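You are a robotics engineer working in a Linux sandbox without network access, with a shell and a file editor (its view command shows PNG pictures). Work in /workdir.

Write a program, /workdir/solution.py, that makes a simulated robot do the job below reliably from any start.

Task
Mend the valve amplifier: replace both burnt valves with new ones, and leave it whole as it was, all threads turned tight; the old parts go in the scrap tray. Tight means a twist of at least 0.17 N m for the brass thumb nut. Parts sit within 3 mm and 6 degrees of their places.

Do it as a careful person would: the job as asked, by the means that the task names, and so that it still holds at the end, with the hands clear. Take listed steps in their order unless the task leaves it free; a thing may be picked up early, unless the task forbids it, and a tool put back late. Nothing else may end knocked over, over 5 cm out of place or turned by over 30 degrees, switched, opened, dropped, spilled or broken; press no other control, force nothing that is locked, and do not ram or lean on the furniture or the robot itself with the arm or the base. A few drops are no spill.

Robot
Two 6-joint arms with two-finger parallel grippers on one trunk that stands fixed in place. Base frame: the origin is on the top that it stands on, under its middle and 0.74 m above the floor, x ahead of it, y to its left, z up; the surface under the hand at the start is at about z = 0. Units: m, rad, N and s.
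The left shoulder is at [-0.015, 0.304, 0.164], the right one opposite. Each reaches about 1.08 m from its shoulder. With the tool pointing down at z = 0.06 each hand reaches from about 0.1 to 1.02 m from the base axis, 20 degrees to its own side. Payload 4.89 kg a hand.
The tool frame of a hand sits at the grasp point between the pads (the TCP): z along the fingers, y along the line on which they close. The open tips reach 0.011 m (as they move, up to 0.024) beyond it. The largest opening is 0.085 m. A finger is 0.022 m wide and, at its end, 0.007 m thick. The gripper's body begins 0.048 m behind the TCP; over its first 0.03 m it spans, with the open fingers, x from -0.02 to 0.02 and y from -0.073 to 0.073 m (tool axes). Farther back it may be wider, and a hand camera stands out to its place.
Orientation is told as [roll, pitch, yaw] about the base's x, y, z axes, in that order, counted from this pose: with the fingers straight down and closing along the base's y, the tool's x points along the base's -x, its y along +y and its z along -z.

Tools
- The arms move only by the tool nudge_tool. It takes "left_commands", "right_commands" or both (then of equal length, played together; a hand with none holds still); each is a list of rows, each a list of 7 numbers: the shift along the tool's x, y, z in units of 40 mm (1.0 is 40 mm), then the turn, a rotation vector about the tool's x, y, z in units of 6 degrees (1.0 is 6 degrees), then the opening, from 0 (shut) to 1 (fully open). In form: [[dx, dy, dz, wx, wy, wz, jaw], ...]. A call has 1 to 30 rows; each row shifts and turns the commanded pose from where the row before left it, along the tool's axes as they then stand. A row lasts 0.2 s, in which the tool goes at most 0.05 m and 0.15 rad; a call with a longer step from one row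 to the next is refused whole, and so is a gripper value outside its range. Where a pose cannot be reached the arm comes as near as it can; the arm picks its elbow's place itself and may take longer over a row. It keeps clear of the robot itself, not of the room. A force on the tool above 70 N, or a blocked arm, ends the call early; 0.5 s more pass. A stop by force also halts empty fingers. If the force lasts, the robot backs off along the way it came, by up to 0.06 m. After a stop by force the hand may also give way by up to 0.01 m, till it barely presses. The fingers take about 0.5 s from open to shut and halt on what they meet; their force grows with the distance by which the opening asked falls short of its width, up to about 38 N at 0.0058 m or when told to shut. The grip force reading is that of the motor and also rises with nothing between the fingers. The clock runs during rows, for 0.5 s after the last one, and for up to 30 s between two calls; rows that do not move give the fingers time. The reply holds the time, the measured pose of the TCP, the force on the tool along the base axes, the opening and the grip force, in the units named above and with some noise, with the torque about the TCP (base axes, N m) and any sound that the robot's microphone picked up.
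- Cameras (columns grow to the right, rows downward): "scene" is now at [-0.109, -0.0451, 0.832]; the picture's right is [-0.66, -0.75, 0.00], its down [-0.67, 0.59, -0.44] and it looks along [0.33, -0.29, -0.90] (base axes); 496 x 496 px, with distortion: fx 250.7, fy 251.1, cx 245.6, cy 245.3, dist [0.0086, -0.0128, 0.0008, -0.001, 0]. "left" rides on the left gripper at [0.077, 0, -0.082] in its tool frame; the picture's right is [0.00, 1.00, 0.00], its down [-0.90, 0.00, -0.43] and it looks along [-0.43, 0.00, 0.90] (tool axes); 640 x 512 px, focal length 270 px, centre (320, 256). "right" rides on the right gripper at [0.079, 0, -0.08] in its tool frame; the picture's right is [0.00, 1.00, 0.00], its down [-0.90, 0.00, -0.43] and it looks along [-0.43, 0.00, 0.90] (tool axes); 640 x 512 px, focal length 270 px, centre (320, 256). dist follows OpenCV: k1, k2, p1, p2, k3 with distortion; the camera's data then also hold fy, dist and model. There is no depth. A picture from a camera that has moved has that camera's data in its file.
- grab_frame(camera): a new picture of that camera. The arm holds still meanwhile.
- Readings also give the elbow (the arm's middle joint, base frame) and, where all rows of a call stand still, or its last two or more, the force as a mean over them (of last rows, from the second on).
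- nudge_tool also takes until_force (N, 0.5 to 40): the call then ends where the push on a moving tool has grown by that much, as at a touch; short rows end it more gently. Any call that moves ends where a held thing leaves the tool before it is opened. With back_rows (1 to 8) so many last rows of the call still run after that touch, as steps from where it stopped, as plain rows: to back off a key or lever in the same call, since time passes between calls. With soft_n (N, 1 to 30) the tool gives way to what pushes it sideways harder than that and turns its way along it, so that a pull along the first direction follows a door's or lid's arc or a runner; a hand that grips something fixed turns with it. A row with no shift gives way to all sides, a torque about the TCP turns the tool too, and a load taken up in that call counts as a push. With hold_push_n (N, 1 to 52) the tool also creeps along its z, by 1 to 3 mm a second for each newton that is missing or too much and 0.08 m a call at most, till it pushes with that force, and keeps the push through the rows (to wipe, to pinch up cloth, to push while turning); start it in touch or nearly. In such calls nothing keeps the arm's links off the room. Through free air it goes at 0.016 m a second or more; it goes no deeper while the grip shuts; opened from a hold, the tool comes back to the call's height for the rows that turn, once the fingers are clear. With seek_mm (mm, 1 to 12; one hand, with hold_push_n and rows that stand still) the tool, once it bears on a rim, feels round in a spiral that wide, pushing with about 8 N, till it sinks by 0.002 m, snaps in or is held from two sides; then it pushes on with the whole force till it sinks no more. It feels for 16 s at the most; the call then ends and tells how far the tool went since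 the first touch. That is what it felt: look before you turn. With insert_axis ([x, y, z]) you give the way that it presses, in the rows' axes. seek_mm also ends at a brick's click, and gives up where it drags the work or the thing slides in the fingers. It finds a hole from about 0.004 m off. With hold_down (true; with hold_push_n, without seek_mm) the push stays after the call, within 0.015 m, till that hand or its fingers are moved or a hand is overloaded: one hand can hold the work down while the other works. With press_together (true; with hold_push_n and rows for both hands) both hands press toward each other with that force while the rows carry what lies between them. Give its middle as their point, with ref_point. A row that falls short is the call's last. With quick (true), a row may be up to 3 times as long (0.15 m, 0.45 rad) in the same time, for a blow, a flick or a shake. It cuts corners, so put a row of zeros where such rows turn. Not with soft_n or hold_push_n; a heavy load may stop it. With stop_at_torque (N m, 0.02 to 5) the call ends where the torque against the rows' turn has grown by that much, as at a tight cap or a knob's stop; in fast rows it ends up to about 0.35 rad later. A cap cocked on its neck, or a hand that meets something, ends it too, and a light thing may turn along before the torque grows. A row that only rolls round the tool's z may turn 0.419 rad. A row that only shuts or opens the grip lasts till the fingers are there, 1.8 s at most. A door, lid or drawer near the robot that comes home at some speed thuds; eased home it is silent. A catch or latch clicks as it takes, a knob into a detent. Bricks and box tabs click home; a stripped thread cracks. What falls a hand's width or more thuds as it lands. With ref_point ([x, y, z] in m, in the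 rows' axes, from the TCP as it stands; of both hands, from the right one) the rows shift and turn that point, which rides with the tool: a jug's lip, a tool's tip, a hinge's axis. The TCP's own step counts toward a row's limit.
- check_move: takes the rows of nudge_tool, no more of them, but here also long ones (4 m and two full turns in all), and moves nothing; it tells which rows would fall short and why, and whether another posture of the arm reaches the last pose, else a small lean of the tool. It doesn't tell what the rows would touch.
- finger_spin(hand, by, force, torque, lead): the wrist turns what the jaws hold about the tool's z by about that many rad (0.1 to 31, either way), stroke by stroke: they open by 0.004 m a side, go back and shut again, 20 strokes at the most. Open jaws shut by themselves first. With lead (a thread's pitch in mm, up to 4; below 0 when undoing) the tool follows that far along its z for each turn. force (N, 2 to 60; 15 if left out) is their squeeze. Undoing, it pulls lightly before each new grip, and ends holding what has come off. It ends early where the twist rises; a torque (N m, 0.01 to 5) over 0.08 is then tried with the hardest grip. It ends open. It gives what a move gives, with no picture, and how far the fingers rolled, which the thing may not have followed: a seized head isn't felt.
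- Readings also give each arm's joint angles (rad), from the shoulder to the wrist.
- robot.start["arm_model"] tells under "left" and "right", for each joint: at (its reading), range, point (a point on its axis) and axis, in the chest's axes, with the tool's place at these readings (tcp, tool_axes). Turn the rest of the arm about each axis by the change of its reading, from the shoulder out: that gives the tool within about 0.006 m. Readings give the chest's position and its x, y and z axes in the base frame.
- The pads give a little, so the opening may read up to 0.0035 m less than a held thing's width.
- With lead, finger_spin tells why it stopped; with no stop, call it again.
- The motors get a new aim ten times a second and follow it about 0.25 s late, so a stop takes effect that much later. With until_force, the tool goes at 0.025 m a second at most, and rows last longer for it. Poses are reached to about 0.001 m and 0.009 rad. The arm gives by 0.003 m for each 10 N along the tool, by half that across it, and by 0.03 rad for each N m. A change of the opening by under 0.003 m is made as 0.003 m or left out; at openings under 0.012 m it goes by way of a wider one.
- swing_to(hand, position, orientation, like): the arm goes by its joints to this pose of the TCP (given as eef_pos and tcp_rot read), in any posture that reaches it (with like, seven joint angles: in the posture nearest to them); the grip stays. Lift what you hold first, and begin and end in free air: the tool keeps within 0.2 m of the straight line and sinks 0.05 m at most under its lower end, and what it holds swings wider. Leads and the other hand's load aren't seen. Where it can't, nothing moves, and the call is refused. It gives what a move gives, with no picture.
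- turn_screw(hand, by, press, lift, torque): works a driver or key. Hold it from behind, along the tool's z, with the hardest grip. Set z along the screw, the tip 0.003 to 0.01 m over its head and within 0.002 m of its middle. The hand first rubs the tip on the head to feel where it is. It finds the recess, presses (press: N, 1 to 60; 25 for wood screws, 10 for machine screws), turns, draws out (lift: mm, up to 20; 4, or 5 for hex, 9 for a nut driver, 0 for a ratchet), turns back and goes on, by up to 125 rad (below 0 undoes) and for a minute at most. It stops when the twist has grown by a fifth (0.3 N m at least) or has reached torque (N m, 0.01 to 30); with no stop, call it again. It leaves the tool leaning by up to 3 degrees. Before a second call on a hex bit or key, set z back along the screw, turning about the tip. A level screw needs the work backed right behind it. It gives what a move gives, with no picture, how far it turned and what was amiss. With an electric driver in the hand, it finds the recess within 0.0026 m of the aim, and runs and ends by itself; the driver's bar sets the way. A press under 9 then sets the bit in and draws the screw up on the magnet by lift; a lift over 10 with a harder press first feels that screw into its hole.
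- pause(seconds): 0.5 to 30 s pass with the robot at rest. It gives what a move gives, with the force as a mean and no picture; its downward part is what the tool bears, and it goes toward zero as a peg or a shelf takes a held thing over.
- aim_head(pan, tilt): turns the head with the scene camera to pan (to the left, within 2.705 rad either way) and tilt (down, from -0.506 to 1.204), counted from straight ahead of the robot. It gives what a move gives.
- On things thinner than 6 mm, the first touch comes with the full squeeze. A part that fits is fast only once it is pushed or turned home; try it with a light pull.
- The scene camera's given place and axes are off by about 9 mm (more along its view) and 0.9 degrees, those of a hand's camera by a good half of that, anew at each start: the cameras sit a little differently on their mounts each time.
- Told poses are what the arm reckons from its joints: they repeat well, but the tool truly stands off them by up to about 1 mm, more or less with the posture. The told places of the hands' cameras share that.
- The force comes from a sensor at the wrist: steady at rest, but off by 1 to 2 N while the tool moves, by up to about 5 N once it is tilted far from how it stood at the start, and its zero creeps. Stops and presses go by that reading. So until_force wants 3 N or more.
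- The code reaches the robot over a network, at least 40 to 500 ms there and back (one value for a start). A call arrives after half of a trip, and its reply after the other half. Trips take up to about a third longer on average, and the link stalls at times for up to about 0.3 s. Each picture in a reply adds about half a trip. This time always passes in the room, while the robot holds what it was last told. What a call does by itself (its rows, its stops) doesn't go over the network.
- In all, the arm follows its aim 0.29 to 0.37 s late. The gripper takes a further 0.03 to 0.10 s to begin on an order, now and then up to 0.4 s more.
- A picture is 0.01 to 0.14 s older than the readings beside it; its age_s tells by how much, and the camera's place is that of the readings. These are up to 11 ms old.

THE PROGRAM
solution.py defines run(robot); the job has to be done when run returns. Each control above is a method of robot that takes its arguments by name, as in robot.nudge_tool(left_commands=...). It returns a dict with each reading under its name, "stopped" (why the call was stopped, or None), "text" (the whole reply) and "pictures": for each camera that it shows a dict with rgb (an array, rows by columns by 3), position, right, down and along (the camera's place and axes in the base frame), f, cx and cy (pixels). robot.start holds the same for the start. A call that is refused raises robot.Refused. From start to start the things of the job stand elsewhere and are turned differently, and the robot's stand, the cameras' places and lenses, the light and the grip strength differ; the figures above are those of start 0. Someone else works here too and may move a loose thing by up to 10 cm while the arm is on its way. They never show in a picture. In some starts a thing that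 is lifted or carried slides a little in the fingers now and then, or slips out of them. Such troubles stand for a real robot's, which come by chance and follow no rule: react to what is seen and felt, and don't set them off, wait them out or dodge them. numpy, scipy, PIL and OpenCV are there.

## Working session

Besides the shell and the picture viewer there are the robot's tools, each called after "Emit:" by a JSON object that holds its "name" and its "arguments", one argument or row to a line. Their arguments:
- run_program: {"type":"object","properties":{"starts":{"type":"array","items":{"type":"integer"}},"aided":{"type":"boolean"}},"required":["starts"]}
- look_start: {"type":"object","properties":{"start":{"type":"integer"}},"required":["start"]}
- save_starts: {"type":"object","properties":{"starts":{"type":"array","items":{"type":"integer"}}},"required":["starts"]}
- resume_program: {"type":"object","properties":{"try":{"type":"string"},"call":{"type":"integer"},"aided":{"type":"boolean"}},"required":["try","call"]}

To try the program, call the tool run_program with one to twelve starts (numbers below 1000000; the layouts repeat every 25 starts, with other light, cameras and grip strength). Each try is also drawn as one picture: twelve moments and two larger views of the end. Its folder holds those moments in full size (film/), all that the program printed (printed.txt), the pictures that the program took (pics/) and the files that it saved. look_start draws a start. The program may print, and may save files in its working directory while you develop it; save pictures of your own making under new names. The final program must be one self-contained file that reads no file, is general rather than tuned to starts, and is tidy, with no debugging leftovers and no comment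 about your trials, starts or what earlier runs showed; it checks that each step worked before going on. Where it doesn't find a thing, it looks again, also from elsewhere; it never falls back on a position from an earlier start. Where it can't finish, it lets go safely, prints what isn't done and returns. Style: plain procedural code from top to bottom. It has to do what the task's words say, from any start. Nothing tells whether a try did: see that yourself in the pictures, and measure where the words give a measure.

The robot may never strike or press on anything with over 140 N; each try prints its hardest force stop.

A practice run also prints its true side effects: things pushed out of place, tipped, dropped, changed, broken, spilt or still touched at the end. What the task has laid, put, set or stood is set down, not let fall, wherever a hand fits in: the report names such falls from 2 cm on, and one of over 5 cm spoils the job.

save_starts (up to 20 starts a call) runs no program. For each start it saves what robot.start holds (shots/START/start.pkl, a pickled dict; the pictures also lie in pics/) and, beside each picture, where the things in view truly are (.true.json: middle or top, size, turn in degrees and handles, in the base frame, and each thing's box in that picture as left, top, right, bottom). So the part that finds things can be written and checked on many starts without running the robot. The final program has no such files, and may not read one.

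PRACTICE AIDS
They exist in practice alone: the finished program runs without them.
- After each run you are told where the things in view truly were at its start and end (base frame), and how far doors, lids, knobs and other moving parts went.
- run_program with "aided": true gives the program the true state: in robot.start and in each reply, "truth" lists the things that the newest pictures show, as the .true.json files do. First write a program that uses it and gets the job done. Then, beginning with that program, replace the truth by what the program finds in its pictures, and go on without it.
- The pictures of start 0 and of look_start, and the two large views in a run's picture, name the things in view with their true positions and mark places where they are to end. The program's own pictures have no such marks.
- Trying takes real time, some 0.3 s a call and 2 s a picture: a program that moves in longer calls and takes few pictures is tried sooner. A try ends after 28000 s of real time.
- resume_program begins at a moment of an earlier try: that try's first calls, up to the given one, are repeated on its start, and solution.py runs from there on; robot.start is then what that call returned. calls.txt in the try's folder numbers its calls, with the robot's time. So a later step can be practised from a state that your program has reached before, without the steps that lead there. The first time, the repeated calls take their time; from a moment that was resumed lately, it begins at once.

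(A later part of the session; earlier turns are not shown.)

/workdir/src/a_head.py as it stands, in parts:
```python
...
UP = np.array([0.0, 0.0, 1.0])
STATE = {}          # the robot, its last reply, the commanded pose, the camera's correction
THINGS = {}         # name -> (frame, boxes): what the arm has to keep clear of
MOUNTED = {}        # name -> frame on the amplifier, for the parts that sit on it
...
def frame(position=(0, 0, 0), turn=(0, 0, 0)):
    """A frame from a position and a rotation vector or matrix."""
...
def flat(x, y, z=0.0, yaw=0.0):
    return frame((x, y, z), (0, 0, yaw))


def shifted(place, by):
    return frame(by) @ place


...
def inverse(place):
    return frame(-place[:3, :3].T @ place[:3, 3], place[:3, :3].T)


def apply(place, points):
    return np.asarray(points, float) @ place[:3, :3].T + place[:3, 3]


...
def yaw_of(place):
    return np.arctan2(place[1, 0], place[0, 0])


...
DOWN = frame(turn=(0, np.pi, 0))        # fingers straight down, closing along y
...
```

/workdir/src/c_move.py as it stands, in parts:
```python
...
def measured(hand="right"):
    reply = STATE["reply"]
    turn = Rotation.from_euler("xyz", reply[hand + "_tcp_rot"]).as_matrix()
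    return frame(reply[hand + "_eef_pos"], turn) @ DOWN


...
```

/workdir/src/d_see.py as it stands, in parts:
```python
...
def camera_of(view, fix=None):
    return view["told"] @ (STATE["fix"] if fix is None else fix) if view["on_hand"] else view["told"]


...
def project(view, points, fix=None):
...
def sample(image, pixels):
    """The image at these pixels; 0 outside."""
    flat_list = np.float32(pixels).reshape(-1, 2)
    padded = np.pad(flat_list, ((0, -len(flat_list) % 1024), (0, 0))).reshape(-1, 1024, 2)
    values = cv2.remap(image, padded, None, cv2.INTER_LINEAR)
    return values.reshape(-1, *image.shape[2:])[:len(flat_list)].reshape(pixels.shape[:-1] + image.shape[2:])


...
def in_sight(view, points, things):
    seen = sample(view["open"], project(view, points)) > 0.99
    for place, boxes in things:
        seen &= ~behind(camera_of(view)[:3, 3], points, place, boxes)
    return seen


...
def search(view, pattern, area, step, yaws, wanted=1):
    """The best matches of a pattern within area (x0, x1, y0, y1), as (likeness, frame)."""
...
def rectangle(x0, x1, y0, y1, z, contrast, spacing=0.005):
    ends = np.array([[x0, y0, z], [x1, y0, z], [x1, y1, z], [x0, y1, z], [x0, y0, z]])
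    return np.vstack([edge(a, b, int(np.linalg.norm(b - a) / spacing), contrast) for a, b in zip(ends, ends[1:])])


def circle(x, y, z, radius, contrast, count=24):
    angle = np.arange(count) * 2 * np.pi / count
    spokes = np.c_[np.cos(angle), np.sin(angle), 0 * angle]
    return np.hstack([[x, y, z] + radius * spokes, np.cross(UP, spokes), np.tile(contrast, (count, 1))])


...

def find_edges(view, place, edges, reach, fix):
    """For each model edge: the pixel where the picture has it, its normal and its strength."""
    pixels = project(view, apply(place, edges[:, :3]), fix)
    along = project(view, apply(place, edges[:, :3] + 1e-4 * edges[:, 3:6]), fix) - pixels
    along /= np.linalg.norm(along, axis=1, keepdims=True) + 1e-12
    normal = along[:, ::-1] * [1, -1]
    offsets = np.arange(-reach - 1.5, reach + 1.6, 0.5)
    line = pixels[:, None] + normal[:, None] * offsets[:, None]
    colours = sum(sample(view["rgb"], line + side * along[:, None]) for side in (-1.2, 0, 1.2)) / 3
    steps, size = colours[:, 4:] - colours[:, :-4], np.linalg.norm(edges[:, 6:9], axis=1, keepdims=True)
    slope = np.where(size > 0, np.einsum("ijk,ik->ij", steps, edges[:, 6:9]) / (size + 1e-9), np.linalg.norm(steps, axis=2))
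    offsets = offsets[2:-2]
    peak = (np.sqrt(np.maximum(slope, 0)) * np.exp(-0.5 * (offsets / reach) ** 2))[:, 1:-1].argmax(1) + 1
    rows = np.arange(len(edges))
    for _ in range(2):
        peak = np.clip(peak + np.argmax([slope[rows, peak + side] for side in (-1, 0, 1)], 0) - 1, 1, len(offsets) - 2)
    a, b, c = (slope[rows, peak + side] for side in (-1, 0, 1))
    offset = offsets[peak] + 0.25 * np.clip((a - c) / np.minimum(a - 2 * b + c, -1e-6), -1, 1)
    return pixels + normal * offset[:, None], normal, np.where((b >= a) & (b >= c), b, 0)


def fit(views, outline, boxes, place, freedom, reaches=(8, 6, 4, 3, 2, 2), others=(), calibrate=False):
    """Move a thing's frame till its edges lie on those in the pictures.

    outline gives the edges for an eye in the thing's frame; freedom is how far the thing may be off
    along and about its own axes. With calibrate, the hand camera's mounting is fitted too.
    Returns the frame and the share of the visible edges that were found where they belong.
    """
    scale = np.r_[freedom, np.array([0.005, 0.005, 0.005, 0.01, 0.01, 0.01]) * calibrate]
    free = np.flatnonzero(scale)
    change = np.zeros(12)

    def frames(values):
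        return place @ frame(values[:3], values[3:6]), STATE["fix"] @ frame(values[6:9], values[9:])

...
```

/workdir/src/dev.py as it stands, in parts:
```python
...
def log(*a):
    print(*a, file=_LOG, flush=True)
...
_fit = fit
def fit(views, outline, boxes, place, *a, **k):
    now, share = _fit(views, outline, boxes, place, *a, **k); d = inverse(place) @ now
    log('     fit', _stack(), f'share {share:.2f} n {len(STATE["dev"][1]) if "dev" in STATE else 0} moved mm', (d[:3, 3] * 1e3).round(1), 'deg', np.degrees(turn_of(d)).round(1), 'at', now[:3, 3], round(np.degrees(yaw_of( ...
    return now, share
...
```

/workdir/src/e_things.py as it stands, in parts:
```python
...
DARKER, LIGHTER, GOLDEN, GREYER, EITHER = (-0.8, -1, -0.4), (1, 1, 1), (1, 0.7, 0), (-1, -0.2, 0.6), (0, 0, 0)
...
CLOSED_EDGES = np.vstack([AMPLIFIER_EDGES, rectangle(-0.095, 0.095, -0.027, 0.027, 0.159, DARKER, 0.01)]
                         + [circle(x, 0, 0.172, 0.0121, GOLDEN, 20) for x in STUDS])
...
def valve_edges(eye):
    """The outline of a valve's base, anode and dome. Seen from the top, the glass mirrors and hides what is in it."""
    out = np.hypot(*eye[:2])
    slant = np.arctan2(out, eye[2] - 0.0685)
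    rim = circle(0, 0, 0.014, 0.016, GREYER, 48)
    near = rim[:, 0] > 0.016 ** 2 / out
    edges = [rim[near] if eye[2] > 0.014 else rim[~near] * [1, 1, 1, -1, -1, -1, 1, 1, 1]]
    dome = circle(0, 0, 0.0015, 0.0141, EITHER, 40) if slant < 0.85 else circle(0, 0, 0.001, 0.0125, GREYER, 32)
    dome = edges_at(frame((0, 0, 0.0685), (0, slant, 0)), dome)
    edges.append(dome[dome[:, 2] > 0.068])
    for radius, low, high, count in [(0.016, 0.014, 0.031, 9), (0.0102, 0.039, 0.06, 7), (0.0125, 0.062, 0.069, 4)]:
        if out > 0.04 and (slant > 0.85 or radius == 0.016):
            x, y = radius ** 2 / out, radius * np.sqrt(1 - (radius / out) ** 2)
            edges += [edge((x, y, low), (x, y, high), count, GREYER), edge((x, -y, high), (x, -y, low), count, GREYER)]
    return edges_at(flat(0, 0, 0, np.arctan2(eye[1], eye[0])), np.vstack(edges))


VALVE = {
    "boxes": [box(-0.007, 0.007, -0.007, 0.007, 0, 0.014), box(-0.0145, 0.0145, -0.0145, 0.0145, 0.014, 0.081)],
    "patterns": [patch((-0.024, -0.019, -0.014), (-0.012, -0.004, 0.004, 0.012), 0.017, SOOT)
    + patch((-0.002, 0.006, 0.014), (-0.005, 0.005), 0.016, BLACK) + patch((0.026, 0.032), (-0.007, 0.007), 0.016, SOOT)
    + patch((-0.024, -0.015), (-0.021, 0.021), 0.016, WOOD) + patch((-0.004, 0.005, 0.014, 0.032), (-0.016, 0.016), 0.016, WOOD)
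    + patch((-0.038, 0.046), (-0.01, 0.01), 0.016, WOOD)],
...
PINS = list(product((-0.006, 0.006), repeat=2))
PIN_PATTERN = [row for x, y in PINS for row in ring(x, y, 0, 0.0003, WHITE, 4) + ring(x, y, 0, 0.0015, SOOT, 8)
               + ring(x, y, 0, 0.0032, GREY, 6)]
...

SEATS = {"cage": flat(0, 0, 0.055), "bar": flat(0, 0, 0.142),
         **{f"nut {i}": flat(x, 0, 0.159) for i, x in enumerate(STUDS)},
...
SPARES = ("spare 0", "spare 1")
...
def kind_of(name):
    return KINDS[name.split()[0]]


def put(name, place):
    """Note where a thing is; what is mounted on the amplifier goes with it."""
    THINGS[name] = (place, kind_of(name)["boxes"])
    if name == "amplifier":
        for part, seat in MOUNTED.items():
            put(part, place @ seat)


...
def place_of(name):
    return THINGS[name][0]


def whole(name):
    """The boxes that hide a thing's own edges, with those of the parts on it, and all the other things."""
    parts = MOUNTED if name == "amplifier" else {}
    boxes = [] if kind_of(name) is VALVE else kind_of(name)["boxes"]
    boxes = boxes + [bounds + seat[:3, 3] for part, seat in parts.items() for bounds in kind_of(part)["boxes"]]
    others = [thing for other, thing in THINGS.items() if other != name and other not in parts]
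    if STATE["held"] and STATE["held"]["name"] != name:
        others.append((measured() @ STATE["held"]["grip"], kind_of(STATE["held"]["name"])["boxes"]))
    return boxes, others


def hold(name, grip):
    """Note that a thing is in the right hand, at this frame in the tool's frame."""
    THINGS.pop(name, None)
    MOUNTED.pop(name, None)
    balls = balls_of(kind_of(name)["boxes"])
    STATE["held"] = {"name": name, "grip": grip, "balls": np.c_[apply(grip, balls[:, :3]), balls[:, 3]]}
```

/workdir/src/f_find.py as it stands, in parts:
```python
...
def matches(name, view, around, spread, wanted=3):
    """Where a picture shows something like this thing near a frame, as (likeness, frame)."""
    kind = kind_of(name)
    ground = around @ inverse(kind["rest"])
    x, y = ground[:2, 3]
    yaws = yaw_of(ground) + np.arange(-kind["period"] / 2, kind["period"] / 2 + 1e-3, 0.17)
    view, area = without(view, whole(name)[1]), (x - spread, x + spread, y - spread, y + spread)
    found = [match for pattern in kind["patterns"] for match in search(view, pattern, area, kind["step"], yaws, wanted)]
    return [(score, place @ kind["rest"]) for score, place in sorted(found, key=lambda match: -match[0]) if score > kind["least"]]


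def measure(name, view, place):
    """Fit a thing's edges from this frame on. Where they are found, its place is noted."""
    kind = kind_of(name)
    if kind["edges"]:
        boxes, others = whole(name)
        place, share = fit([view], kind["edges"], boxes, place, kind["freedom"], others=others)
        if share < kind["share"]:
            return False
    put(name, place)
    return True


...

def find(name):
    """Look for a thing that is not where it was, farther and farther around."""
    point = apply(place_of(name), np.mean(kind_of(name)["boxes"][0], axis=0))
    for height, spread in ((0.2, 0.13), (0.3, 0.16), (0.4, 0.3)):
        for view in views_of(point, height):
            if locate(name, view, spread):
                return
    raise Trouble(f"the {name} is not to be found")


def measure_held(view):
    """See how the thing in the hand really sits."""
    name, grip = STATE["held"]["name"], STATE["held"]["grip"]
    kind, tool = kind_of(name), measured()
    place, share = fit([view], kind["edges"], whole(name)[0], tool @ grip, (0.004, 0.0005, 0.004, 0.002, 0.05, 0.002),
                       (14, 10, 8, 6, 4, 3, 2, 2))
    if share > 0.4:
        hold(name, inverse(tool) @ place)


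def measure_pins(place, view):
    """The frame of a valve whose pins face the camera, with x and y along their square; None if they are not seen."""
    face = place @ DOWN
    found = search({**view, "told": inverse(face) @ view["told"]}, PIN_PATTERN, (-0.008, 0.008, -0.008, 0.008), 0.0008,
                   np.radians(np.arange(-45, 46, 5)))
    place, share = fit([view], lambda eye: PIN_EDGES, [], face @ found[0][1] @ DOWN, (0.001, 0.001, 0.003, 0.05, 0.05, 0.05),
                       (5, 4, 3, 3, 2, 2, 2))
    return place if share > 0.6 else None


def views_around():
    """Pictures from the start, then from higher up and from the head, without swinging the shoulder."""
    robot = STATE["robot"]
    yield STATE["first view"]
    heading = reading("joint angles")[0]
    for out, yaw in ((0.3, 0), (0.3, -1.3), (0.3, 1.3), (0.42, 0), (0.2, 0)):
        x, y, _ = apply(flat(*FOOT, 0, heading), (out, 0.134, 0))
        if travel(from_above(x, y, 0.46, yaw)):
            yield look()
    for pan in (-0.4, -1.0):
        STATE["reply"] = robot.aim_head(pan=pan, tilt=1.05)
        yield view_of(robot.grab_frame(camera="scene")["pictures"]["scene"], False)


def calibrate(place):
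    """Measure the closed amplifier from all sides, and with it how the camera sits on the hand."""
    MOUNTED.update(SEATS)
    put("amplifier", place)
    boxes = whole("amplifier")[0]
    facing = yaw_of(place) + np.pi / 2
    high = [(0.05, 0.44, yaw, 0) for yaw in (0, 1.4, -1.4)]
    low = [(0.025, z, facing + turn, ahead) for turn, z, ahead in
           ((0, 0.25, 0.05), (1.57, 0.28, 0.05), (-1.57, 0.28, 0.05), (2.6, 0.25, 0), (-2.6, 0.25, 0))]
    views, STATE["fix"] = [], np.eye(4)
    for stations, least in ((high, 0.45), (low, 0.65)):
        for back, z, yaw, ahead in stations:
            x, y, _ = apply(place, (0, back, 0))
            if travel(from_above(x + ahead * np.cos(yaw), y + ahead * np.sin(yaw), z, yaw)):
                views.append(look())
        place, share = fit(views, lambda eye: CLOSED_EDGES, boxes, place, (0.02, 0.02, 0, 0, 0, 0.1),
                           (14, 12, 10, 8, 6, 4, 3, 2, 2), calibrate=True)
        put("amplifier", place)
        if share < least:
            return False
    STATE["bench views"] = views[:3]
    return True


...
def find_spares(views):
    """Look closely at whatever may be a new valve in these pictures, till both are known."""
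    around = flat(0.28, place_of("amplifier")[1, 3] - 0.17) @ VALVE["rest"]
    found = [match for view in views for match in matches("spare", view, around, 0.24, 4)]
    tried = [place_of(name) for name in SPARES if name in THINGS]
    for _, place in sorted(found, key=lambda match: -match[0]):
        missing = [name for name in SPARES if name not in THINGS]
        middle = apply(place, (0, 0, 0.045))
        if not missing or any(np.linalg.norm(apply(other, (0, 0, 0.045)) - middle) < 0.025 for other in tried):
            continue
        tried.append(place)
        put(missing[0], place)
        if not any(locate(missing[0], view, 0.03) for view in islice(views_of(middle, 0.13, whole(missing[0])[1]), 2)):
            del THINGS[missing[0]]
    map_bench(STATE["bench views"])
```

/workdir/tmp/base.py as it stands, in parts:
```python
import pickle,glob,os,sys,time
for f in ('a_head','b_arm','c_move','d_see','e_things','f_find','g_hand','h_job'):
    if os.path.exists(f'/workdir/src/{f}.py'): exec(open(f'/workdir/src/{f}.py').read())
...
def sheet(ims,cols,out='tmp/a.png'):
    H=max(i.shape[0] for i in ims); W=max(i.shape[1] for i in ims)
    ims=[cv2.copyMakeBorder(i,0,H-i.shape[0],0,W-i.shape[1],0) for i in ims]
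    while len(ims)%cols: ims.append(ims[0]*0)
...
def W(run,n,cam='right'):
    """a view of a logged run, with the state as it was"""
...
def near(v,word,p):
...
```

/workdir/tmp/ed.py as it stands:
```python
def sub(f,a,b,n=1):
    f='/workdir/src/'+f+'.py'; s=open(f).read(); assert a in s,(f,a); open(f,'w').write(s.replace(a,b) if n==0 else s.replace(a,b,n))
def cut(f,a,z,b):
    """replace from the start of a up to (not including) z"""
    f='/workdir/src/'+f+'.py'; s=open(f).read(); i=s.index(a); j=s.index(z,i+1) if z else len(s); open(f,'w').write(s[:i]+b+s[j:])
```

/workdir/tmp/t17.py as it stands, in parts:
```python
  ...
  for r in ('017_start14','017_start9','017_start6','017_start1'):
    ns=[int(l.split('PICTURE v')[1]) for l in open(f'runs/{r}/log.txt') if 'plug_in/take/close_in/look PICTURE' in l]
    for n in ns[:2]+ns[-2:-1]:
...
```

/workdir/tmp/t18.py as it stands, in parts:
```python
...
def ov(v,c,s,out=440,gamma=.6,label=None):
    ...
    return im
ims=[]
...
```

```bash
cd /workdir && cat > tmp/t22.py <<'E'
__name__='x'; exec(open('tmp/t18.py').read())
for r,n in (('017_start9',32),('017_start9',40),('017_start6',30),('017_start6',38),('017_start1',36)):
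    v=W(r,n); p0=max((place_of(s) for s in SPARES if s in THINGS),key=lambda p:p[2,3]); face=p0@DOWN
    f=search({**v, "told": inverse(face) @ v["told"]}, PIN_PATTERN, (-0.008, 0.008, -0.008, 0.008), 0.0008,np.radians(np.arange(-45, 46, 5)))
    print(f[0][0],f[0][1][:2,3],np.degrees(yaw_of(f[0][1]))); p=measure_pins(p0,v); _,m,tr=STATE['dev']; print(round(np.mean((abs(m)<1.3)&(tr>.1)),2))
    ims.append(ov(v,apply(p0,(0,0,.014)),50,300,.8)); 
sheet(ims,5)
E
python3 tmp/t22.py
```

```text
0.38228267 [0.0011 0.0076] 16.210526315789473
0.31
0.45166394 [-0.0019  0.0017] -33.31578947368421
0.72
0.49575606 [0.0009 0.0006] -31.89473684210526
0.84
0.45532963 [0.0002 0.0009] -24.526315789473685
0.85
0.502936 [-0.0009  0.0014] -25.947368421052627
0.89
```

```bash
cd /workdir && python3 - <<'E'
exec(open('/workdir/tmp/ed.py').read())
cut('e_things','PINS = ','SEATS = {','''PINS = np.array(list(product((-0.006, 0.006), (-0.006, 0.006), [0.0016])))
PIN_EDGES = np.vstack([circle(0, 0, 0.014, 0.0153, DARKER, 48)] + [circle(*pin, 0.0017, LIGHTER, 12) for pin in PINS])

''')
cut('f_find','    face = place @ DOWN','def views_around','''    busy = cv2.GaussianBlur(cv2.morphologyEx(view["rgb"][..., 1], cv2.MORPH_GRADIENT, np.ones((5, 5))), (0, 0), 2)
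    shifts = np.linspace(-0.005, 0.005, 15)
    places = [place @ flat(x, y, 0, roll) for x, y, roll in product(shifts, shifts, np.radians(np.arange(-45, 45, 4)))]
    scores = sample(busy, project(view, np.array([apply(place, PINS) for place in places]))).prod(1)
    place, share = fit([view], lambda eye: PIN_EDGES, [], places[scores.argmax()], (0.001, 0.001, 0.003, 0.05, 0.05, 0.05),
                       (5, 4, 3, 3, 2, 2, 2))
    return place if share > 0.6 else None


''')
E
python3 tmp/t21.py
```

```text
017_start9 32 0.83 [-1.1  1.3  2.5] [ 2.2 -2.5 28.5] [-0.6 -0.2 -0.2] tilt 169 168.8 -86.0 -85.8 0.1
017_start9 40 0.73 [1.9 1.6 0.9] [ 3.2 -3.2 31.8] [ 0.4 -0.9 -0.1] tilt 170 169.8 -90.0 -89.1 0.1
017_start6 30 0.85 [-1.   0.6  0.3] [ 1.  -2.1 31.5] [-0.4  0.  -0.5] tilt 167 167.3 -88.0 -88.4 0.1
017_start6 38 0.88 [-0.4  0.9  0.8] [ 1.8 -2.2 25.5] [ 0.1 -0.2  0.1] tilt 168 168.2 -82.0 -82.5 0.1
017_start1 36 0.89 [1.  1.4 1.3] [ 2.5 -3.4 26.5] [ 0.3 -0.8  0. ] tilt 169 168.9 -84.0 -84.0 0.1
```

```bash
cd /workdir && sed -n "/== plug_in ('spare 1'/,\$p" runs/017_start1/log.txt | grep -v "look nudge\|PICTURE" | head -14 | cut -c1-200 | sed 's/plug_in\///; s/nudge_ //'; echo; grep -h "measure_held" runs/017_start{1,6,9,14}/log.txt | grep -v "plug_in\|refit" | cut -c10-120; echo;  grep -h "/lower\|spin" runs/017_start9/log.txt | grep -v plug_in | cut -c1-330 | sed 's/nudge_ //; s/rpy=[^]]*]//'
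```

```text
== plug_in ('spare 1', 'valve 2') cpu 32
218 take/close_in/travel 13  t=843.6 r p=[0.3923, -0.8502, 0.0913] rpy=[-0.004, 0.148, -2.372] F=[-1.1, 0.4, -1.4] gap=0.0396  
     matches spare 1 [(0.88, [0.436, -0.81]), (0.57, [0.407, -0.848])]
     fit take/close_in/locate/measure share 0.73 n 52 moved mm [ 0.  -2.5 -0.5] deg [-1.5  0.   0. ] at [ 0.434  -0.808   0.0174] 46.9
221 take/close_in/slide 1  t=846.7 r p=[0.3919, -0.8549, 0.0863] rpy=[0.007, 0.155, -2.295] F=[-1.6, 0.3, -0.9] gap=0.0396  
222 take/close_in/slide 12 {'until_force': 6} t=849.9 r p=[0.3977, -0.8496, 0.0396] rpy=[0.003, 0.147, -2.297] F=[-1.4, 1.0, -0.4] gap=0.0396 stopped in row 12 (right hand): the force o
223 take/close_in/slide 2  t=851.2 r p=[0.3911, -0.8556, 0.0917] rpy=[-0.002, 0.157, -2.298] F=[-1.1, 0.9, -0.5] gap=0.0396  
224 take/close_in/travel 1  t=852.5 r p=[0.3913, -0.8555, 0.0914] rpy=[0.003, 0.149, -2.297] F=[-1.6, 0.7, -1.2] gap=0.0396  
     matches spare 1 [(0.88, [0.435, -0.81]), (0.56, [0.401, -0.827])]
     fit take/close_in/locate/measure share 0.73 n 52 moved mm [ 0.  -2.9 -1. ] deg [-2.4 -0.   0. ] at [ 0.4338 -0.8073  0.0174] 46.6
227 take/close_in/slide 1  t=855.5 r p=[0.393, -0.8545, 0.0873] rpy=[0.003, 0.148, -2.288] F=[-1.2, 0.2, -1.1] gap=0.0396  
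228 take/close_in/slide 13 {'until_force': 6} t=858.9 r p=[0.3977, -0.8492, 0.0395] rpy=[0.003, 0.148, -2.288] F=[-1.4, 0.4, 0.5] gap=0.0396 stopped in row 13 (right hand): the force on
229 take/close_in/slide 2  t=860.2 r p=[0.3919, -0.8553, 0.0915] rpy=[0.003, 0.148, -2.279] F=[-1.7, 0.7, -1.7] gap=0.0396  
230 take/close_in/travel 1  t=861.4 r p=[0.3917, -0.8555, 0.0923] rpy=[-0.005, 0.157, -2.29] F=[-1.6, -0.1, -1.6] gap=0.0396  

undo_nut/set_aside/measure_held share 1.00 n 34 moved mm [0.4 0.3 1.3] deg [-0.  -1.3 -0. ] at [ 0.3101 -0.4826
undo_nut/set_aside/measure_held share 0.97 n 34 moved mm [-0.4 -0.2 -0.7] deg [ 0.   0.7 -0. ] at [ 0.4297 -0.6
set_aside/measure_held share 0.93 n 71 moved mm [-0.1  0.4 -5.1] deg [-0.  -0.1 -0. ] at [ 0.0801 -0.762   0.03
set_aside/measure_held share 0.97 n 106 moved mm [ 0.1  0.5 -1.1] deg [-0.  -0.1  0. ] at [ 0.3905 -0.5811  0.0
undo_nut/set_aside/measure_held share 0.59 n 34 moved mm [ 0.1  0.1 -0.9] deg [-0.   0.5  0. ] at [ 0.1201 -0.0
undo_nut/set_aside/measure_held share 0.97 n 35 moved mm [-0.4  0.  -1.2] deg [-0.   0.6  0. ] at [ 0.3694 -0.1
set_aside/measure_held share 0.94 n 70 moved mm [ 0.7 -0.1 -0.5] deg [ 0.  -0.1  0. ] at [0.129  0.1493 0.0394]
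set_aside/measure_held share 0.93 n 110 moved mm [ 0.6 -0.   0.6] deg [ 0. -0. -0.] at [ 0.0794 -0.1701  0.0411
undo_nut/set_aside/measure_held share 0.83 n 36 moved mm [ 0.6  0.2 -0.7] deg [-0.   0.9  0. ] at [ 0.3891 -0.1
undo_nut/set_aside/measure_held share 0.24 n 29 moved mm [-0.3 -0.   0.7] deg [ 0.  -0.7 -0. ] at [0.2186 0.026
set_aside/measure_held share 1.00 n 65 moved mm [ 0.6 -0.2 -0.4] deg [ 0.  -0.4  0. ] at [ 0.1109 -0.0834  0.03
set_aside/measure_held share 1.00 n 104 moved mm [-0.6 -0.1 -0.5] deg [0.  0.3 0.1] at [ 0.3282 -0.0529  0.039 
undo_nut/set_aside/measure_held share 0.94 n 33 moved mm [-0.4  0.2  0.4] deg [-0.  -0.5 -0. ] at [ 0.4197 -0.3
undo_nut/set_aside/measure_held share 0.97 n 33 moved mm [-0.2 -0.4  1.2] deg [ 0.  -0.5  0. ] at [ 0.4304 -0.2
set_aside/measure_held share 0.99 n 71 moved mm [-1.3 -0.  -0.3] deg [-0.   0.  -0.1] at [ 0.1401 -0.6721  0.04
set_aside/measure_held share 0.99 n 104 moved mm [-0.8 -0.3 -3.2] deg [ 0.   0.1 -0.1] at [ 0.1887 -0.1939  0.0

50 undo_nut/spin finger 0 {'hand': 'right', 'by': -31.0, 'lead': -1.0} t=157.6 r p=[0.216, -0.1278, 0.1891]  F=[1.4, -0.5, -0.1] gap=0.0376  {'fingers rolled': -15.01, 'strokes': 6}
51 undo_nut/spin finger 0 {'hand': 'right', 'by': -31.0, 'lead': -1.0} t=231.5 r p=[0.2156, -0.1275, 0.1912]  F=[1.1, -1.2, -0.2] gap=0.0376  {'fingers rolled': -15.708, 'strokes': 6}
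52 undo_nut/spin finger 0 {'hand': 'right', 'by': -31.0, 'lead': -1.0} t=276.2 r p=[0.2152, -0.1279, 0.1971]  F=[0.1, -1.7, -1.1] gap=0.0247 it has come off its thread and is still held {'fingers rolled': -9.599, 'strokes': 4}
57 undo_nut/set_aside/lower/slide 8 {'until_force': 6} t=285.2 r p=[0.3913, -0.133, 0.0314]  F=[-0.4, -1.7, -0.5] gap=0.0247  
58 undo_nut/set_aside/lower/slide 8 {'until_force': 4} t=287.2 r p=[0.3909, -0.1332, 0.0269]  F=[0.5, -0.8, -0.2] gap=0.0247 stopped in row 7 (right hand): the force on the tool changed by as much as was asked; the commanded pose now lies on the row's line, as far along as the tool got 
66 undo_nut/spin finger 0 {'hand': 'right', 'by': -31.0, 'lead': -1.0} t=371.4 r p=[0.1739, -0.2778, 0.187]  F=[0.0, -1.2, 0.0] gap=0.0376  {'fingers rolled': -5.533, 'strokes': 9}
67 undo_nut/spin finger 0 {'hand': 'right', 'by': -31.0, 'lead': -1.0} t=406.9 r p=[0.1745, -0.2776, 0.1871]  F=[1.0, -0.4, -0.3] gap=0.0247 the arm has no room for the strokes {'fingers rolled': -1.658, 'strokes': 5}
68 undo_nut/spin finger 0 {'hand': 'right', 'by': -31.0, 'lead': -1.0} t=480.7 r p=[0.1744, -0.278, 0.1904]  F=[0.6, -1.7, 0.1] gap=0.0372  {'fingers rolled': -15.708, 'strokes': 6}
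69 undo_nut/spin finger 0 {'hand': 'right', 'by': -31.0, 'lead': -1.0} t=552.4 r p=[0.1744, -0.2779, 0.1983]  F=[-0.5, -1.6, -1.3] gap=0.0239 it has come off its thread and is still held {'fingers rolled': -15.708, 'strokes': 6}
74 undo_nut/set_aside/lower/slide 8 {'until_force': 6} t=562.1 r p=[0.2196, 0.027, 0.031]  F=[-0.8, -1.8, -0.3] gap=0.0239  
75 undo_nut/set_aside/lower/slide 9 {'until_force': 4} t=564.0 r p=[0.2198, 0.0273, 0.0275]  F=[0.2, -1.1, 0.5] gap=0.0239 stopped in row 6 (right hand): the force on the tool changed by as much as was asked; the commanded pose now lies on the row's line, as far along as the tool got 
90 set_aside/lower/slide 8 {'until_force': 6} t=592.5 r p=[0.1095, -0.0823, 0.1354]  F=[-0.1, -1.3, -1.8] gap=0.0122  
91 set_aside/lower/slide 9 {'until_force': 4} t=594.6 r p=[0.1098, -0.0818, 0.1316]  F=[0.1, -1.6, -1.3] gap=0.0122 stopped in row 8 (right hand): the force on the tool changed by as much as was asked; the commanded pose now lies on the row's line, as far along as the tool got 
105 set_aside/lower/slide 8 {'until_force': 6} t=621.6 r p=[0.33, -0.0536, 0.0296]  F=[1.2, -1.1, -0.3] gap=0.0201  
106 set_aside/lower/slide 8 {'until_force': 4} t=623.5 r p=[0.3297, -0.0535, 0.0263]  F=[0.2, -1.4, -0.8] gap=0.0201 stopped in row 7 (right hand): the force on the tool changed by as much as was asked; the commanded pose now lies on the row's line, as far along as the tool got 
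124 scrap/lower/slide 9 {'until_force': 6} t=654.1 r p=[0.3639, 0.0792, 0.0609]  F=[-0.6, -2.9, -1.2] gap=0.0285  
125 scrap/lower/slide 13 {'until_force': 4} t=656.7 r p=[0.3639, 0.0794, 0.0542]  F=[-0.8, -3.1, -0.7] gap=0.0285 stopped in row 10 (right hand): the force on the tool changed by as much as was asked; the commanded pose now lies on the row's line, as far along as the tool got 
140 scrap/lower/slide 9 {'until_force': 6} t=686.5 r p=[0.4125, 0.0584, 0.0536]  F=[-1.2, -4.3, -0.5] gap=0.0285  
141 scrap/lower/slide 13 {'until_force': 4} t=689.5 r p=[0.4124, 0.0586, 0.0458]  F=[-0.3, -3.2, 1.8] gap=0.0285 stopped in row 12 (right hand): the force on the tool changed by as much as was asked; the commanded pose now lies on the row's line, as far along as the tool got 
```

```bash
cd /workdir && python3 - <<'E'
exec(open('/workdir/tmp/ed.py').read())
sub('d_see','others=(), calibrate=False):','others=(), pivot=np.eye(4), calibrate=False):')
sub('d_see','''    along and about its own axes. With''','''    along and about the axes of pivot, a frame in its own. With''')
sub('d_see','''        return place @ frame(values[:3], values[3:6]), STATE''','''        return place @ pivot @ frame(values[:3], values[3:6]) @ inverse(pivot), STATE''')
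sub('e_things','circle(0, 0, 0.014, 0.016, GREYER, 48)','circle(0, 0, 0.0145, 0.0161, GREYER, 48)')
sub('e_things','''[(0.016, 0.014, 0.031, 9), (0.0102, 0.039, 0.06, 7), (0.0125, 0.062, 0.069, 4)]:
        if out > 0.04 and (slant > 0.85 or radius == 0.016):''','''[(0.0162, 0.014, 0.031, 9), (0.0102, 0.039, 0.06, 9), (0.0125, 0.062, 0.069, 4)]:
        if out > 0.04 and (slant > 0.85 or radius > 0.016):''')
cut('f_find','def measure(','def find(name)','''def measure(name, view, *places):
    """Fit a thing's edges from each of these frames on. Where the best fit is good, its place is noted."""
    kind = kind_of(name)
    boxes, others = whole(name)
    middle = frame(np.mean(kind["boxes"][-1], axis=0) * (kind is VALVE))
    fits = [fit([view], kind["edges"], boxes, place, kind["freedom"], others=others, pivot=middle) for place in places]
    place, share = max(fits, key=lambda result: result[1], default=(None, 0))
    if share > kind["share"]:
        put(name, place)
    return share > kind["share"]


def locate(name, view, spread=0.02):
    """Find a thing in a picture, near its last place."""
    if name == "amplifier" and measure(name, view, place_of(name)):
        return True
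    places = [place for _, place in matches(name, view, place_of(name), spread)]
    if kind_of(name) is VALVE:
        places += [place @ frame((0, 0, 0.094), (np.pi, 0, 0)) for place in places]
        places = [shifted(place, 0 * UP) for place in places]
    if not kind_of(name)["edges"] and places:
        put(name, places[0])
        return True
    return measure(name, view, *places)


''')
sub('f_find','''        places += [place @ frame((0, 0, 0.094), (np.pi, 0, 0)) for place in places]
        places = [shifted(place, 0 * UP) for place in places]
''','''        places += [place @ inverse(VALVE["rest"]) @ flat(0.01, 0, 0, np.pi) @ VALVE["rest"] for place in places]
''')
cut('f_find','    place, share = fit([view], kind["edges"], whole(name)[0], tool @ grip','    if share > 0.4','''    place, share = fit([view], kind["edges"], whole(name)[0], tool @ grip, (0.003, 0.0005, 0.003, 0.02, 0.03, 0.02),
                       (14, 10, 8, 6, 4, 3, 2, 2), pivot=inverse(grip) @ frame((0, 0, 0.012)))
''')
E
cat > tmp/t23.py <<'E'
__name__='x'; exec(open('tmp/t18.py').read())
_f=fit; SH=[]
def fit(*a,**k):
    r=_f(*a,**k); SH.append((r[1],STATE['dev'])); return r
for r in ('017_start14','017_start9','017_start6','017_start1'):
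    ns=[int(l.split('PICTURE v')[1]) for l in open(f'runs/{r}/log.txt') if 'plug_in/take/close_in/look PICTURE' in l or 'find_spares/views_of/look PICTURE' in l]
    for n in sorted(set(ns[:4]+ns[-1:])):
        v=W(r,n); name=min(SPARES,key=lambda s:np.linalg.norm(place_of(s)[:3,3]-v['tool'][:3,3]) if s in THINGS else 9); SH.clear(); ok=locate(name,v); p=place_of(name); c=apply(p,(0,0,.041)); t=near(v,'valve',c)
        print(r,n,ok,np.round([s[0] for s in SH],2),((c-t['centre'])*1e3).round(1),round(np.degrees(np.arctan2(p[1,2],p[0,2])),1),t['yaw'])
        if SH: STATE['dev']=max(SH,key=lambda s:s[0])[1]; ims.append(ov(v,c,65,250,label=n))
sheet(ims,7)
E
python3 tmp/t23.py
```

```text
017_start14 14 True [0.73 0.31 0.29 0.5  0.22 0.19] [1.8 0.9 0.5] -160.5 -75.0
017_start14 15 True [0.81 0.17 0.24 0.38 0.14 0.18] [1.9 0.4 0.6] -150.5 -66.0
017_start14 29 True [0.35 0.2  0.53 0.11] [-0.3  0.3  0.4] -159.7 -75.0
017_start14 30 True [0.65 0.26 0.4  0.26] [1.8 1.2 0.7] -159.2 -75.0
017_start14 43 True [0.43 0.19 0.55 0.17] [-0.   0.1  0.4] -159.5 -75.0
017_start9 13 True [0.67 0.27 0.44 0.33] [-0.9  0.   0.6] -27.3 58.0
017_start9 14 True [0.82 0.37 0.4  0.24] [-2.   0.6  0.5] -28.3 58.0
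017_start9 28 True [0.52 0.27 0.5  0.16] [ 1.  -0.6  0.7] -29.3 58.0
017_start9 29 True [0.55 0.24 0.43 0.23] [-1.6  0.7  0.6] -29.4 58.0
017_start9 38 True [0.62 0.23 0.19 0.36 0.14 0.13] [ 1.8 -0.1  0.6] -3.6 77.0
017_start6 13 True [0.7  0.3  0.44 0.3 ] [ 0.7 -1.8  0.7] 100.5 -178.0
017_start6 14 True [0.58 0.3  0.26 0.23] [ 4.9 -1.8  0.7] 161.6 59.0
017_start6 28 True [0.72 0.17 0.36 0.25] [0.3 0.3 0.6] 103.1 -178.0
017_start6 34 True [0.61 0.3  0.51 0.2 ] [-1.5  1.1  0.7] -29.1 59.0
017_start6 36 True [0.74 0.24 0.51 0.15] [-0.6 -0.2  0.7] 40.1 126.0
017_start1 12 False [0.38 0.41 0.35 0.47] [3.  1.5 0.5] 5.1 90.0
017_start1 13 True [0.67 0.23 0.15 0.48 0.2  0.1 ] [2.  0.6 0.7] -134.2 -50.0
017_start1 27 False [0.29 0.18 0.22 0.33 0.17 0.25] [-0.8 -1.7  0.5] 3.3 90.0
017_start1 29 False [0.25 0.25 0.33 0.34 0.19 0.27] [ 1.6 -0.5  0.6] 3.3 90.0
017_start1 54 True [0.58 0.15 0.41 0.38 0.3  0.25] [ 0.2 -1.6  0.5] -132.9 -49.0
```

View /workdir/tmp/a.png

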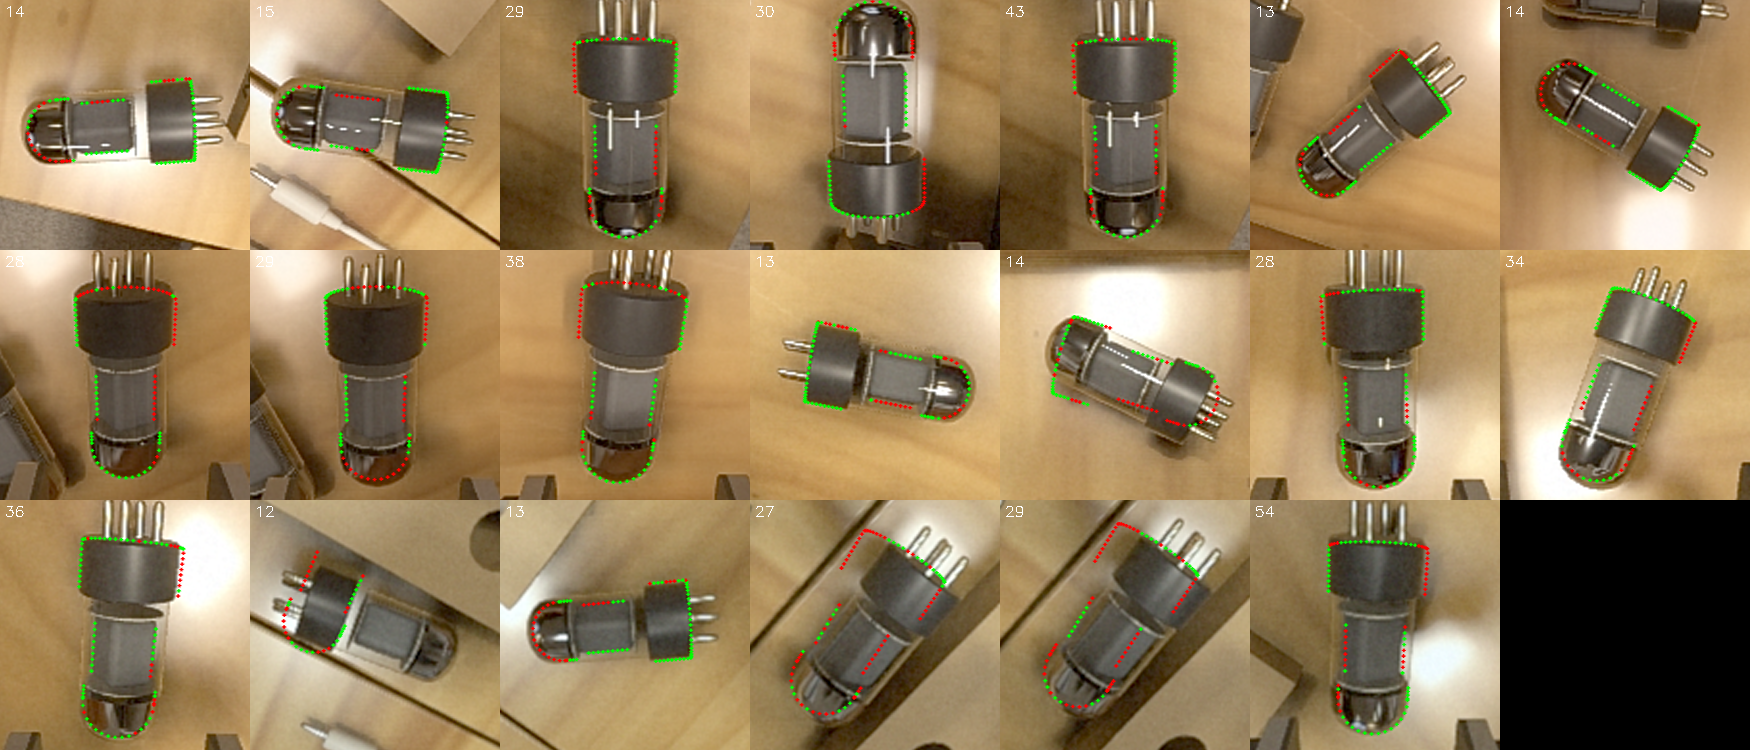

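```bash
cd /workdir && python3 - <<'E'
exec(open('/workdir/tmp/ed.py').read())
cut('d_see','def find_edges','GRID = ','''def normals(view, place, edges, fix=None):
    """The pixels of edges, and the directions across them."""
    pixels = project(view, apply(place, edges[:, :3]), fix)
    along = project(view, apply(place, edges[:, :3] + 1e-4 * edges[:, 3:6]), fix) - pixels
    return pixels, along[:, ::-1] * [1, -1] / (np.linalg.norm(along, axis=1, keepdims=True) + 1e-12)


def contrast_of(steps, edges):
    """How much of these colour steps, given per edge, is of the sort that the edge has."""
    size = np.linalg.norm(edges[:, 6:9], axis=1, keepdims=True)
    return np.where(size > 0, np.einsum("ijk,ik->ij", steps, edges[:, 6:9]) / (size + 1e-9), np.linalg.norm(steps, axis=2))


def find_edges(view, place, edges, reach, fix):
    """For each model edge: the pixel where the picture has it, its normal and its strength."""
    pixels, normal = normals(view, place, edges, fix)
    offsets = np.arange(-reach - 1.5, reach + 1.6, 0.5)
    line = pixels[:, None] + normal[:, None] * offsets[:, None]
    colours = sum(sample(view["rgb"], line + side * normal[:, None, ::-1] * [-1, 1]) for side in (-1.2, 0, 1.2)) / 3
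    slope = contrast_of(colours[:, 4:] - colours[:, :-4], edges)
    offsets = offsets[2:-2]
    peak = (np.sqrt(np.maximum(slope, 0)) * np.exp(-0.5 * (offsets / reach) ** 2))[:, 1:-1].argmax(1) + 1
    rows = np.arange(len(edges))
    for _ in range(2):
        peak = np.clip(peak + np.argmax([slope[rows, peak + side] for side in (-1, 0, 1)], 0) - 1, 1, len(offsets) - 2)
    a, b, c = (slope[rows, peak + side] for side in (-1, 0, 1))
    offset = offsets[peak] + 0.25 * np.clip((a - c) / np.minimum(a - 2 * b + c, -1e-6), -1, 1)
    return pixels + normal * offset[:, None], normal, np.where((b >= a) & (b >= c), b, 0)


def visible_edges(view, model, place, fix=None):
    edges = model["edges"](apply(inverse(place), camera_of(view, fix)[:3, 3]))
    return edges[in_sight(view, apply(place, edges[:, :3]), [(place, model["boxes"]), *model["others"]])]


def moved(place, model, by):
    return place @ model["pivot"] @ frame(by[:3], by[3:6]) @ inverse(model["pivot"])


def scan(view, model, place, spans):
    """Try all shifts and turns up to spans; returns how well the best one fits the picture, and that one."""
    edges = visible_edges(view, model, place)
    if len(edges) < 10:
        return 0.0, np.zeros(6)
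    changes = np.array(list(product(*[np.linspace(-span, span, 15 if span else 1) for span in spans])))
    pixels = project(view, np.stack([apply(moved(place, model, by), edges[:, :3]) for by in changes], axis=1))
    across = 2.2 * normals(view, place, edges)[1][:, None]
    steps = sample(view["rgb"], pixels + across) - sample(view["rgb"], pixels - across)
    scores = np.tanh(contrast_of(steps, edges) / 50).mean(0)
    best = np.argmax(scores - 0.03 * np.sum((changes / np.maximum(spans, 1e-9)) ** 2, axis=1))
    return scores[best], changes[best]


def fit(views, model, place, freedom, first=np.zeros(6), reaches=(4, 3, 3, 2, 2), calibrate=False):
    """Move a thing's frame, from a first change on, till its edges lie on those in the pictures.

    freedom is how far it may be off along and about the axes of the model's pivot. With calibrate,
    the hand camera's mounting is fitted too. Returns the frame and the share of the visible edges
    that were found where they belong.
    """
    scale = np.r_[freedom, np.array([0.005, 0.005, 0.005, 0.01, 0.01, 0.01]) * calibrate]
    free = np.flatnonzero(scale)
    change = np.r_[first, np.zeros(6)]

    def frames(values):
        return moved(place, model, values), STATE["fix"] @ frame(values[6:9], values[9:])

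    def misses(values):
        now, fix = frames(values)
        return np.concatenate([np.sum((project(view, apply(now, points), fix) - pixels) * normal, 1)
                               for view, points, pixels, normal, _ in found])

    for reach in reaches:
        now, fix = frames(change)
        seen = [(view, visible_edges(view, model, now, fix)) for view in views]
        found = [(view, edges[:, :3], *find_edges(view, now, edges, reach, fix)) for view, edges in seen if len(edges)]
        if not found:
            return place, 0.0
        trust = np.clip((np.concatenate([item[4] for item in found]) - 8) / 25, 0, 1)
        for _ in range(3):
            miss = misses(change)
            slopes = np.array([misses(change + 1e-3 * scale * np.eye(12)[i]) - miss for i in free]).T * 1e3
            weighted = slopes.T * trust / (1 + (miss / max(0.25 * reach, 0.8)) ** 2)
            change[free] -= scale[free] * np.linalg.solve(weighted @ slopes + np.eye(len(free)),
                                                          weighted @ miss + change[free] / scale[free])
    miss = misses(change)
    now, STATE["fix"] = frames(change)
    STATE["dev"] = (found, miss, trust)
    return now, np.sum((np.abs(miss) < 1.3) & (trust > 0.1)) / max(len(trust), 20)


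''')
cut('e_things','def whole','def hold','''def model_of(name):
    """What a thing's fit needs: its edges, the boxes that hide them, its own and other things', and a pivot."""
    kind, parts = kind_of(name), MOUNTED if name == "amplifier" else {}
    boxes = kind["boxes"] + [bounds + seat[:3, 3] for part, seat in parts.items() for bounds in kind_of(part)["boxes"]]
    others = [thing for other, thing in THINGS.items() if other != name and other not in parts]
    if STATE["held"] and STATE["held"]["name"] != name:
        others.append((measured() @ STATE["held"]["grip"], kind_of(STATE["held"]["name"])["boxes"]))
    return {"edges": kind["edges"], "boxes": [] if kind is VALVE else boxes, "others": others,
            "pivot": frame((0, 0, 0.045 if kind is VALVE else 0))}


''')
sub('e_things','(0.0162, 0.014, 0.031, 9)','(0.0159, 0.014, 0.031, 9)')
sub('e_things','radius > 0.016)','radius > 0.015)')
sub('f_find','whole(name)[1]), (x','model_of(name)["others"]), (x')
sub('f_find','whole(missing[0])[1]','model_of(missing[0])["others"]')
cut('f_find','def measure(','def locate','''def measure(name, view, *places):
    """Fit a thing's edges near the best of these frames. Where they are found, its place is noted."""
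    kind, model = kind_of(name), model_of(name)
    scans = [(*scan(view, model, place, 1.8 * np.array(kind["freedom"])), place) for place in places]
    for _, change, place in sorted(scans, key=lambda item: -item[0])[:2]:
        place, share = fit([view], model, place, kind["freedom"], change)
        if share > kind["share"]:
            put(name, place)
            return True
    return False


''')
cut('f_find','def measure_held','def measure_pins','''def measure_held(view):
    """See how the thing in the hand really sits."""
    name, grip = STATE["held"]["name"], STATE["held"]["grip"]
    model, place = {**model_of(name), "pivot": inverse(grip) @ frame((0, 0, 0.012))}, measured() @ grip
    _, change = scan(view, model, place, (0.006, 0, 0.01, 0, 0.1, 0))
    place, share = fit([view], model, place, (0.002, 0.0005, 0.003, 0.02, 0.03, 0.02), change)
    if share > 0.5:
        hold(name, inverse(measured()) @ place)


''')
sub('f_find','''    place, share = fit([view], lambda eye: PIN_EDGES, [], places[scores.argmax()], (0.001, 0.001, 0.003, 0.05, 0.05, 0.05),
                       (5, 4, 3, 3, 2, 2, 2))''','''    model = {"edges": lambda eye: PIN_EDGES, "boxes": [], "others": [], "pivot": np.eye(4)}
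    place, share = fit([view], model, places[scores.argmax()], (0.001, 0.001, 0.003, 0.05, 0.05, 0.05), reaches=(5, 4, 3, 3, 2, 2))''')
sub('f_find','''    boxes = whole("amplifier")[0]
''','''    model = {**model_of("amplifier"), "edges": lambda eye: CLOSED_EDGES, "others": []}
''')
sub('f_find','''fit(views, lambda eye: CLOSED_EDGES, boxes, place, (0.02, 0.02, 0, 0, 0, 0.1),
                           (14,''','''fit(views, model, place, (0.02, 0.02, 0, 0, 0, 0.1),
                           reaches=(14,''')
sub('h_job','whole("amplifier")[0]','model_of("amplifier")["boxes"]')
sub('dev','''def fit(views, outline, boxes, place, *a, **k):
    now, share = _fit(views, outline, boxes, place, *a, **k)''','''def fit(views, model, place, *a, **k):
    now, share = _fit(views, model, place, *a, **k)''')
s=open('/workdir/tmp/t23.py').read()
s=s.replace("for r in (","_s=scan; SC=[]\ndef scan(*a):\n    r=_s(*a); SC.append(r[0]); return r\nfor r in (",1).replace("SH.clear();","SH.clear(); SC.clear(); t0=time.time();").replace("np.round([s[0] for s in SH],2),","np.round(SC,2),np.round([s[0] for s in SH],2),round(time.time()-t0,1),")
open('/workdir/tmp/t23.py','w').write(s)
E
python3 tmp/t23.py
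```

```text
017_start14 14 True [0.75 0.35 0.23 0.58 0.26 0.17] [0.79] 0.8 [1.8 0.7 0.5] -161.1 -75.0
017_start14 15 True [0.73 0.21 0.2  0.51 0.21 0.19] [0.81] 0.7 [1.9 0.4 0.6] -150.7 -66.0
017_start14 29 True [0.42 0.25 0.55 0.19] [0.69] 0.5 [-0.2  0.1  0.4] -160.3 -75.0
017_start14 30 True [0.52 0.27 0.37 0.25] [0.7] 0.5 [1.8 1.1 0.7] -159.9 -75.0
017_start14 43 True [0.43 0.24 0.55 0.19] [0.7] 0.5 [-0.3  0.3  0.4] -161.2 -75.0
017_start9 13 True [0.7  0.31 0.48 0.28] [0.73] 0.5 [-0.8  0.3  0.6] -28.0 58.0
017_start9 14 True [0.72 0.26 0.43 0.24] [0.87] 0.5 [-1.9  0.7  0.5] -28.7 58.0
017_start9 28 True [0.59 0.35 0.47 0.19] [0.64] 0.5 [-1.3  0.5  0.8] -28.6 58.0
017_start9 29 True [0.57 0.28 0.46 0.18] [0.65] 0.5 [-1.7  0.6  0.6] -28.8 58.0
017_start9 38 True [0.56 0.25 0.21 0.45 0.2  0.21] [0.67] 0.7 [-1.4  0.7  0.7] -2.7 77.0
017_start6 13 True [0.78 0.31 0.56 0.29] [0.75] 0.5 [ 1.  -1.6  0.7] 100.7 -178.0
017_start6 14 True [0.58 0.35 0.52 0.28] [0.46 0.7 ] 0.5 [-1.7  1.2  0.2] -27.3 59.0
017_start6 28 True [0.74 0.23 0.52 0.17] [0.81] 0.5 [0.1 0.3 0.6] 102.5 -178.0
017_start6 34 True [0.7  0.38 0.44 0.2 ] [0.89] 0.5 [-1.2  1.4  0.7] -25.7 59.0
017_start6 36 True [0.67 0.28 0.43 0.2 ] [0.83] 0.5 [-0.5 -0.4  0.7] 40.7 126.0
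017_start1 12 False [0.48 0.47 0.42 0.49] [0.44 0.47] 0.5 [3.  1.5 0.5] 5.1 90.0
017_start1 13 True [0.65 0.2  0.21 0.49 0.15 0.15] [0.71] 0.7 [2.1 0.5 0.7] -134.6 -50.0
017_start1 27 True [0.31 0.19 0.18 0.35 0.24 0.16] [0.51] 0.7 [-0.4 -0.6  0.3] 2.4 90.0
017_start1 29 True [0.3  0.19 0.26 0.35 0.22 0.18] [0.51] 0.7 [-0.9 -0.4  0.3] 3.6 90.0
017_start1 54 True [0.59 0.15 0.28 0.36 0.24 0.27] [0.76] 0.7 [-0.  -1.3  0.5] -132.3 -49.0
```

```bash
cd /workdir && python3 - <<'E'
exec(open('tmp/base.py').read())
ims=[]
for r,n in (('017_start1',41),('017_start1',27),('017_start9',18)):
    v=W(r,n); im=np.uint8(255*(v['rgb'][:,:,::-1]/255)**.7).copy()
    if n!=18:
      for q in project(v,apply(place_of('holder'),rectangle(-.03,.03,-.07,.07,.022,EITHER)[:,:3])): cv2.circle(im,tuple(int(a) for a in q),1,(0,255,0),-1)
    ims.append(im); print(v['read']['right_eef_pos'],place_of('holder')[:2,3],np.degrees(yaw_of(place_of('holder'))))
sheet(ims,3)
E
grep -n "undo_nut/set_aside/look PICTURE" runs/017_start9/log.txt; sed -n "/== plug_in ('spare 1'/,\$p" runs/017_start1/log.txt | grep -m1 -A1 "PICTURE";  sed -n "/== plug_in ('spare 1'/,\$p" runs/017_start1/log.txt | grep -m1 stopped | cut -c150-
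```

```text
[0.3913, -0.8556, 0.0914] [ 0.297 -0.833] -89.07723639310508
[0.3151, -0.899, 0.0938] [ 0.297 -0.833] -89.07723639310508
[0.2186, 0.0268, 0.0676] [0.2952 0.2322] -2.337457344984082
80:56 undo_nut/set_aside/look PICTURE v016
100:73 undo_nut/set_aside/look PICTURE v018
220 plug_in/take/close_in/look PICTURE v040
     matches spare 1 [(0.88, [0.436, -0.81]), (0.57, [0.407, -0.848])]
=0.0396 stopped in row 12 (right hand): the force on the tool changed by as much as was asked; the commanded pose now lies on the row's line, as far along as the tool got 
```

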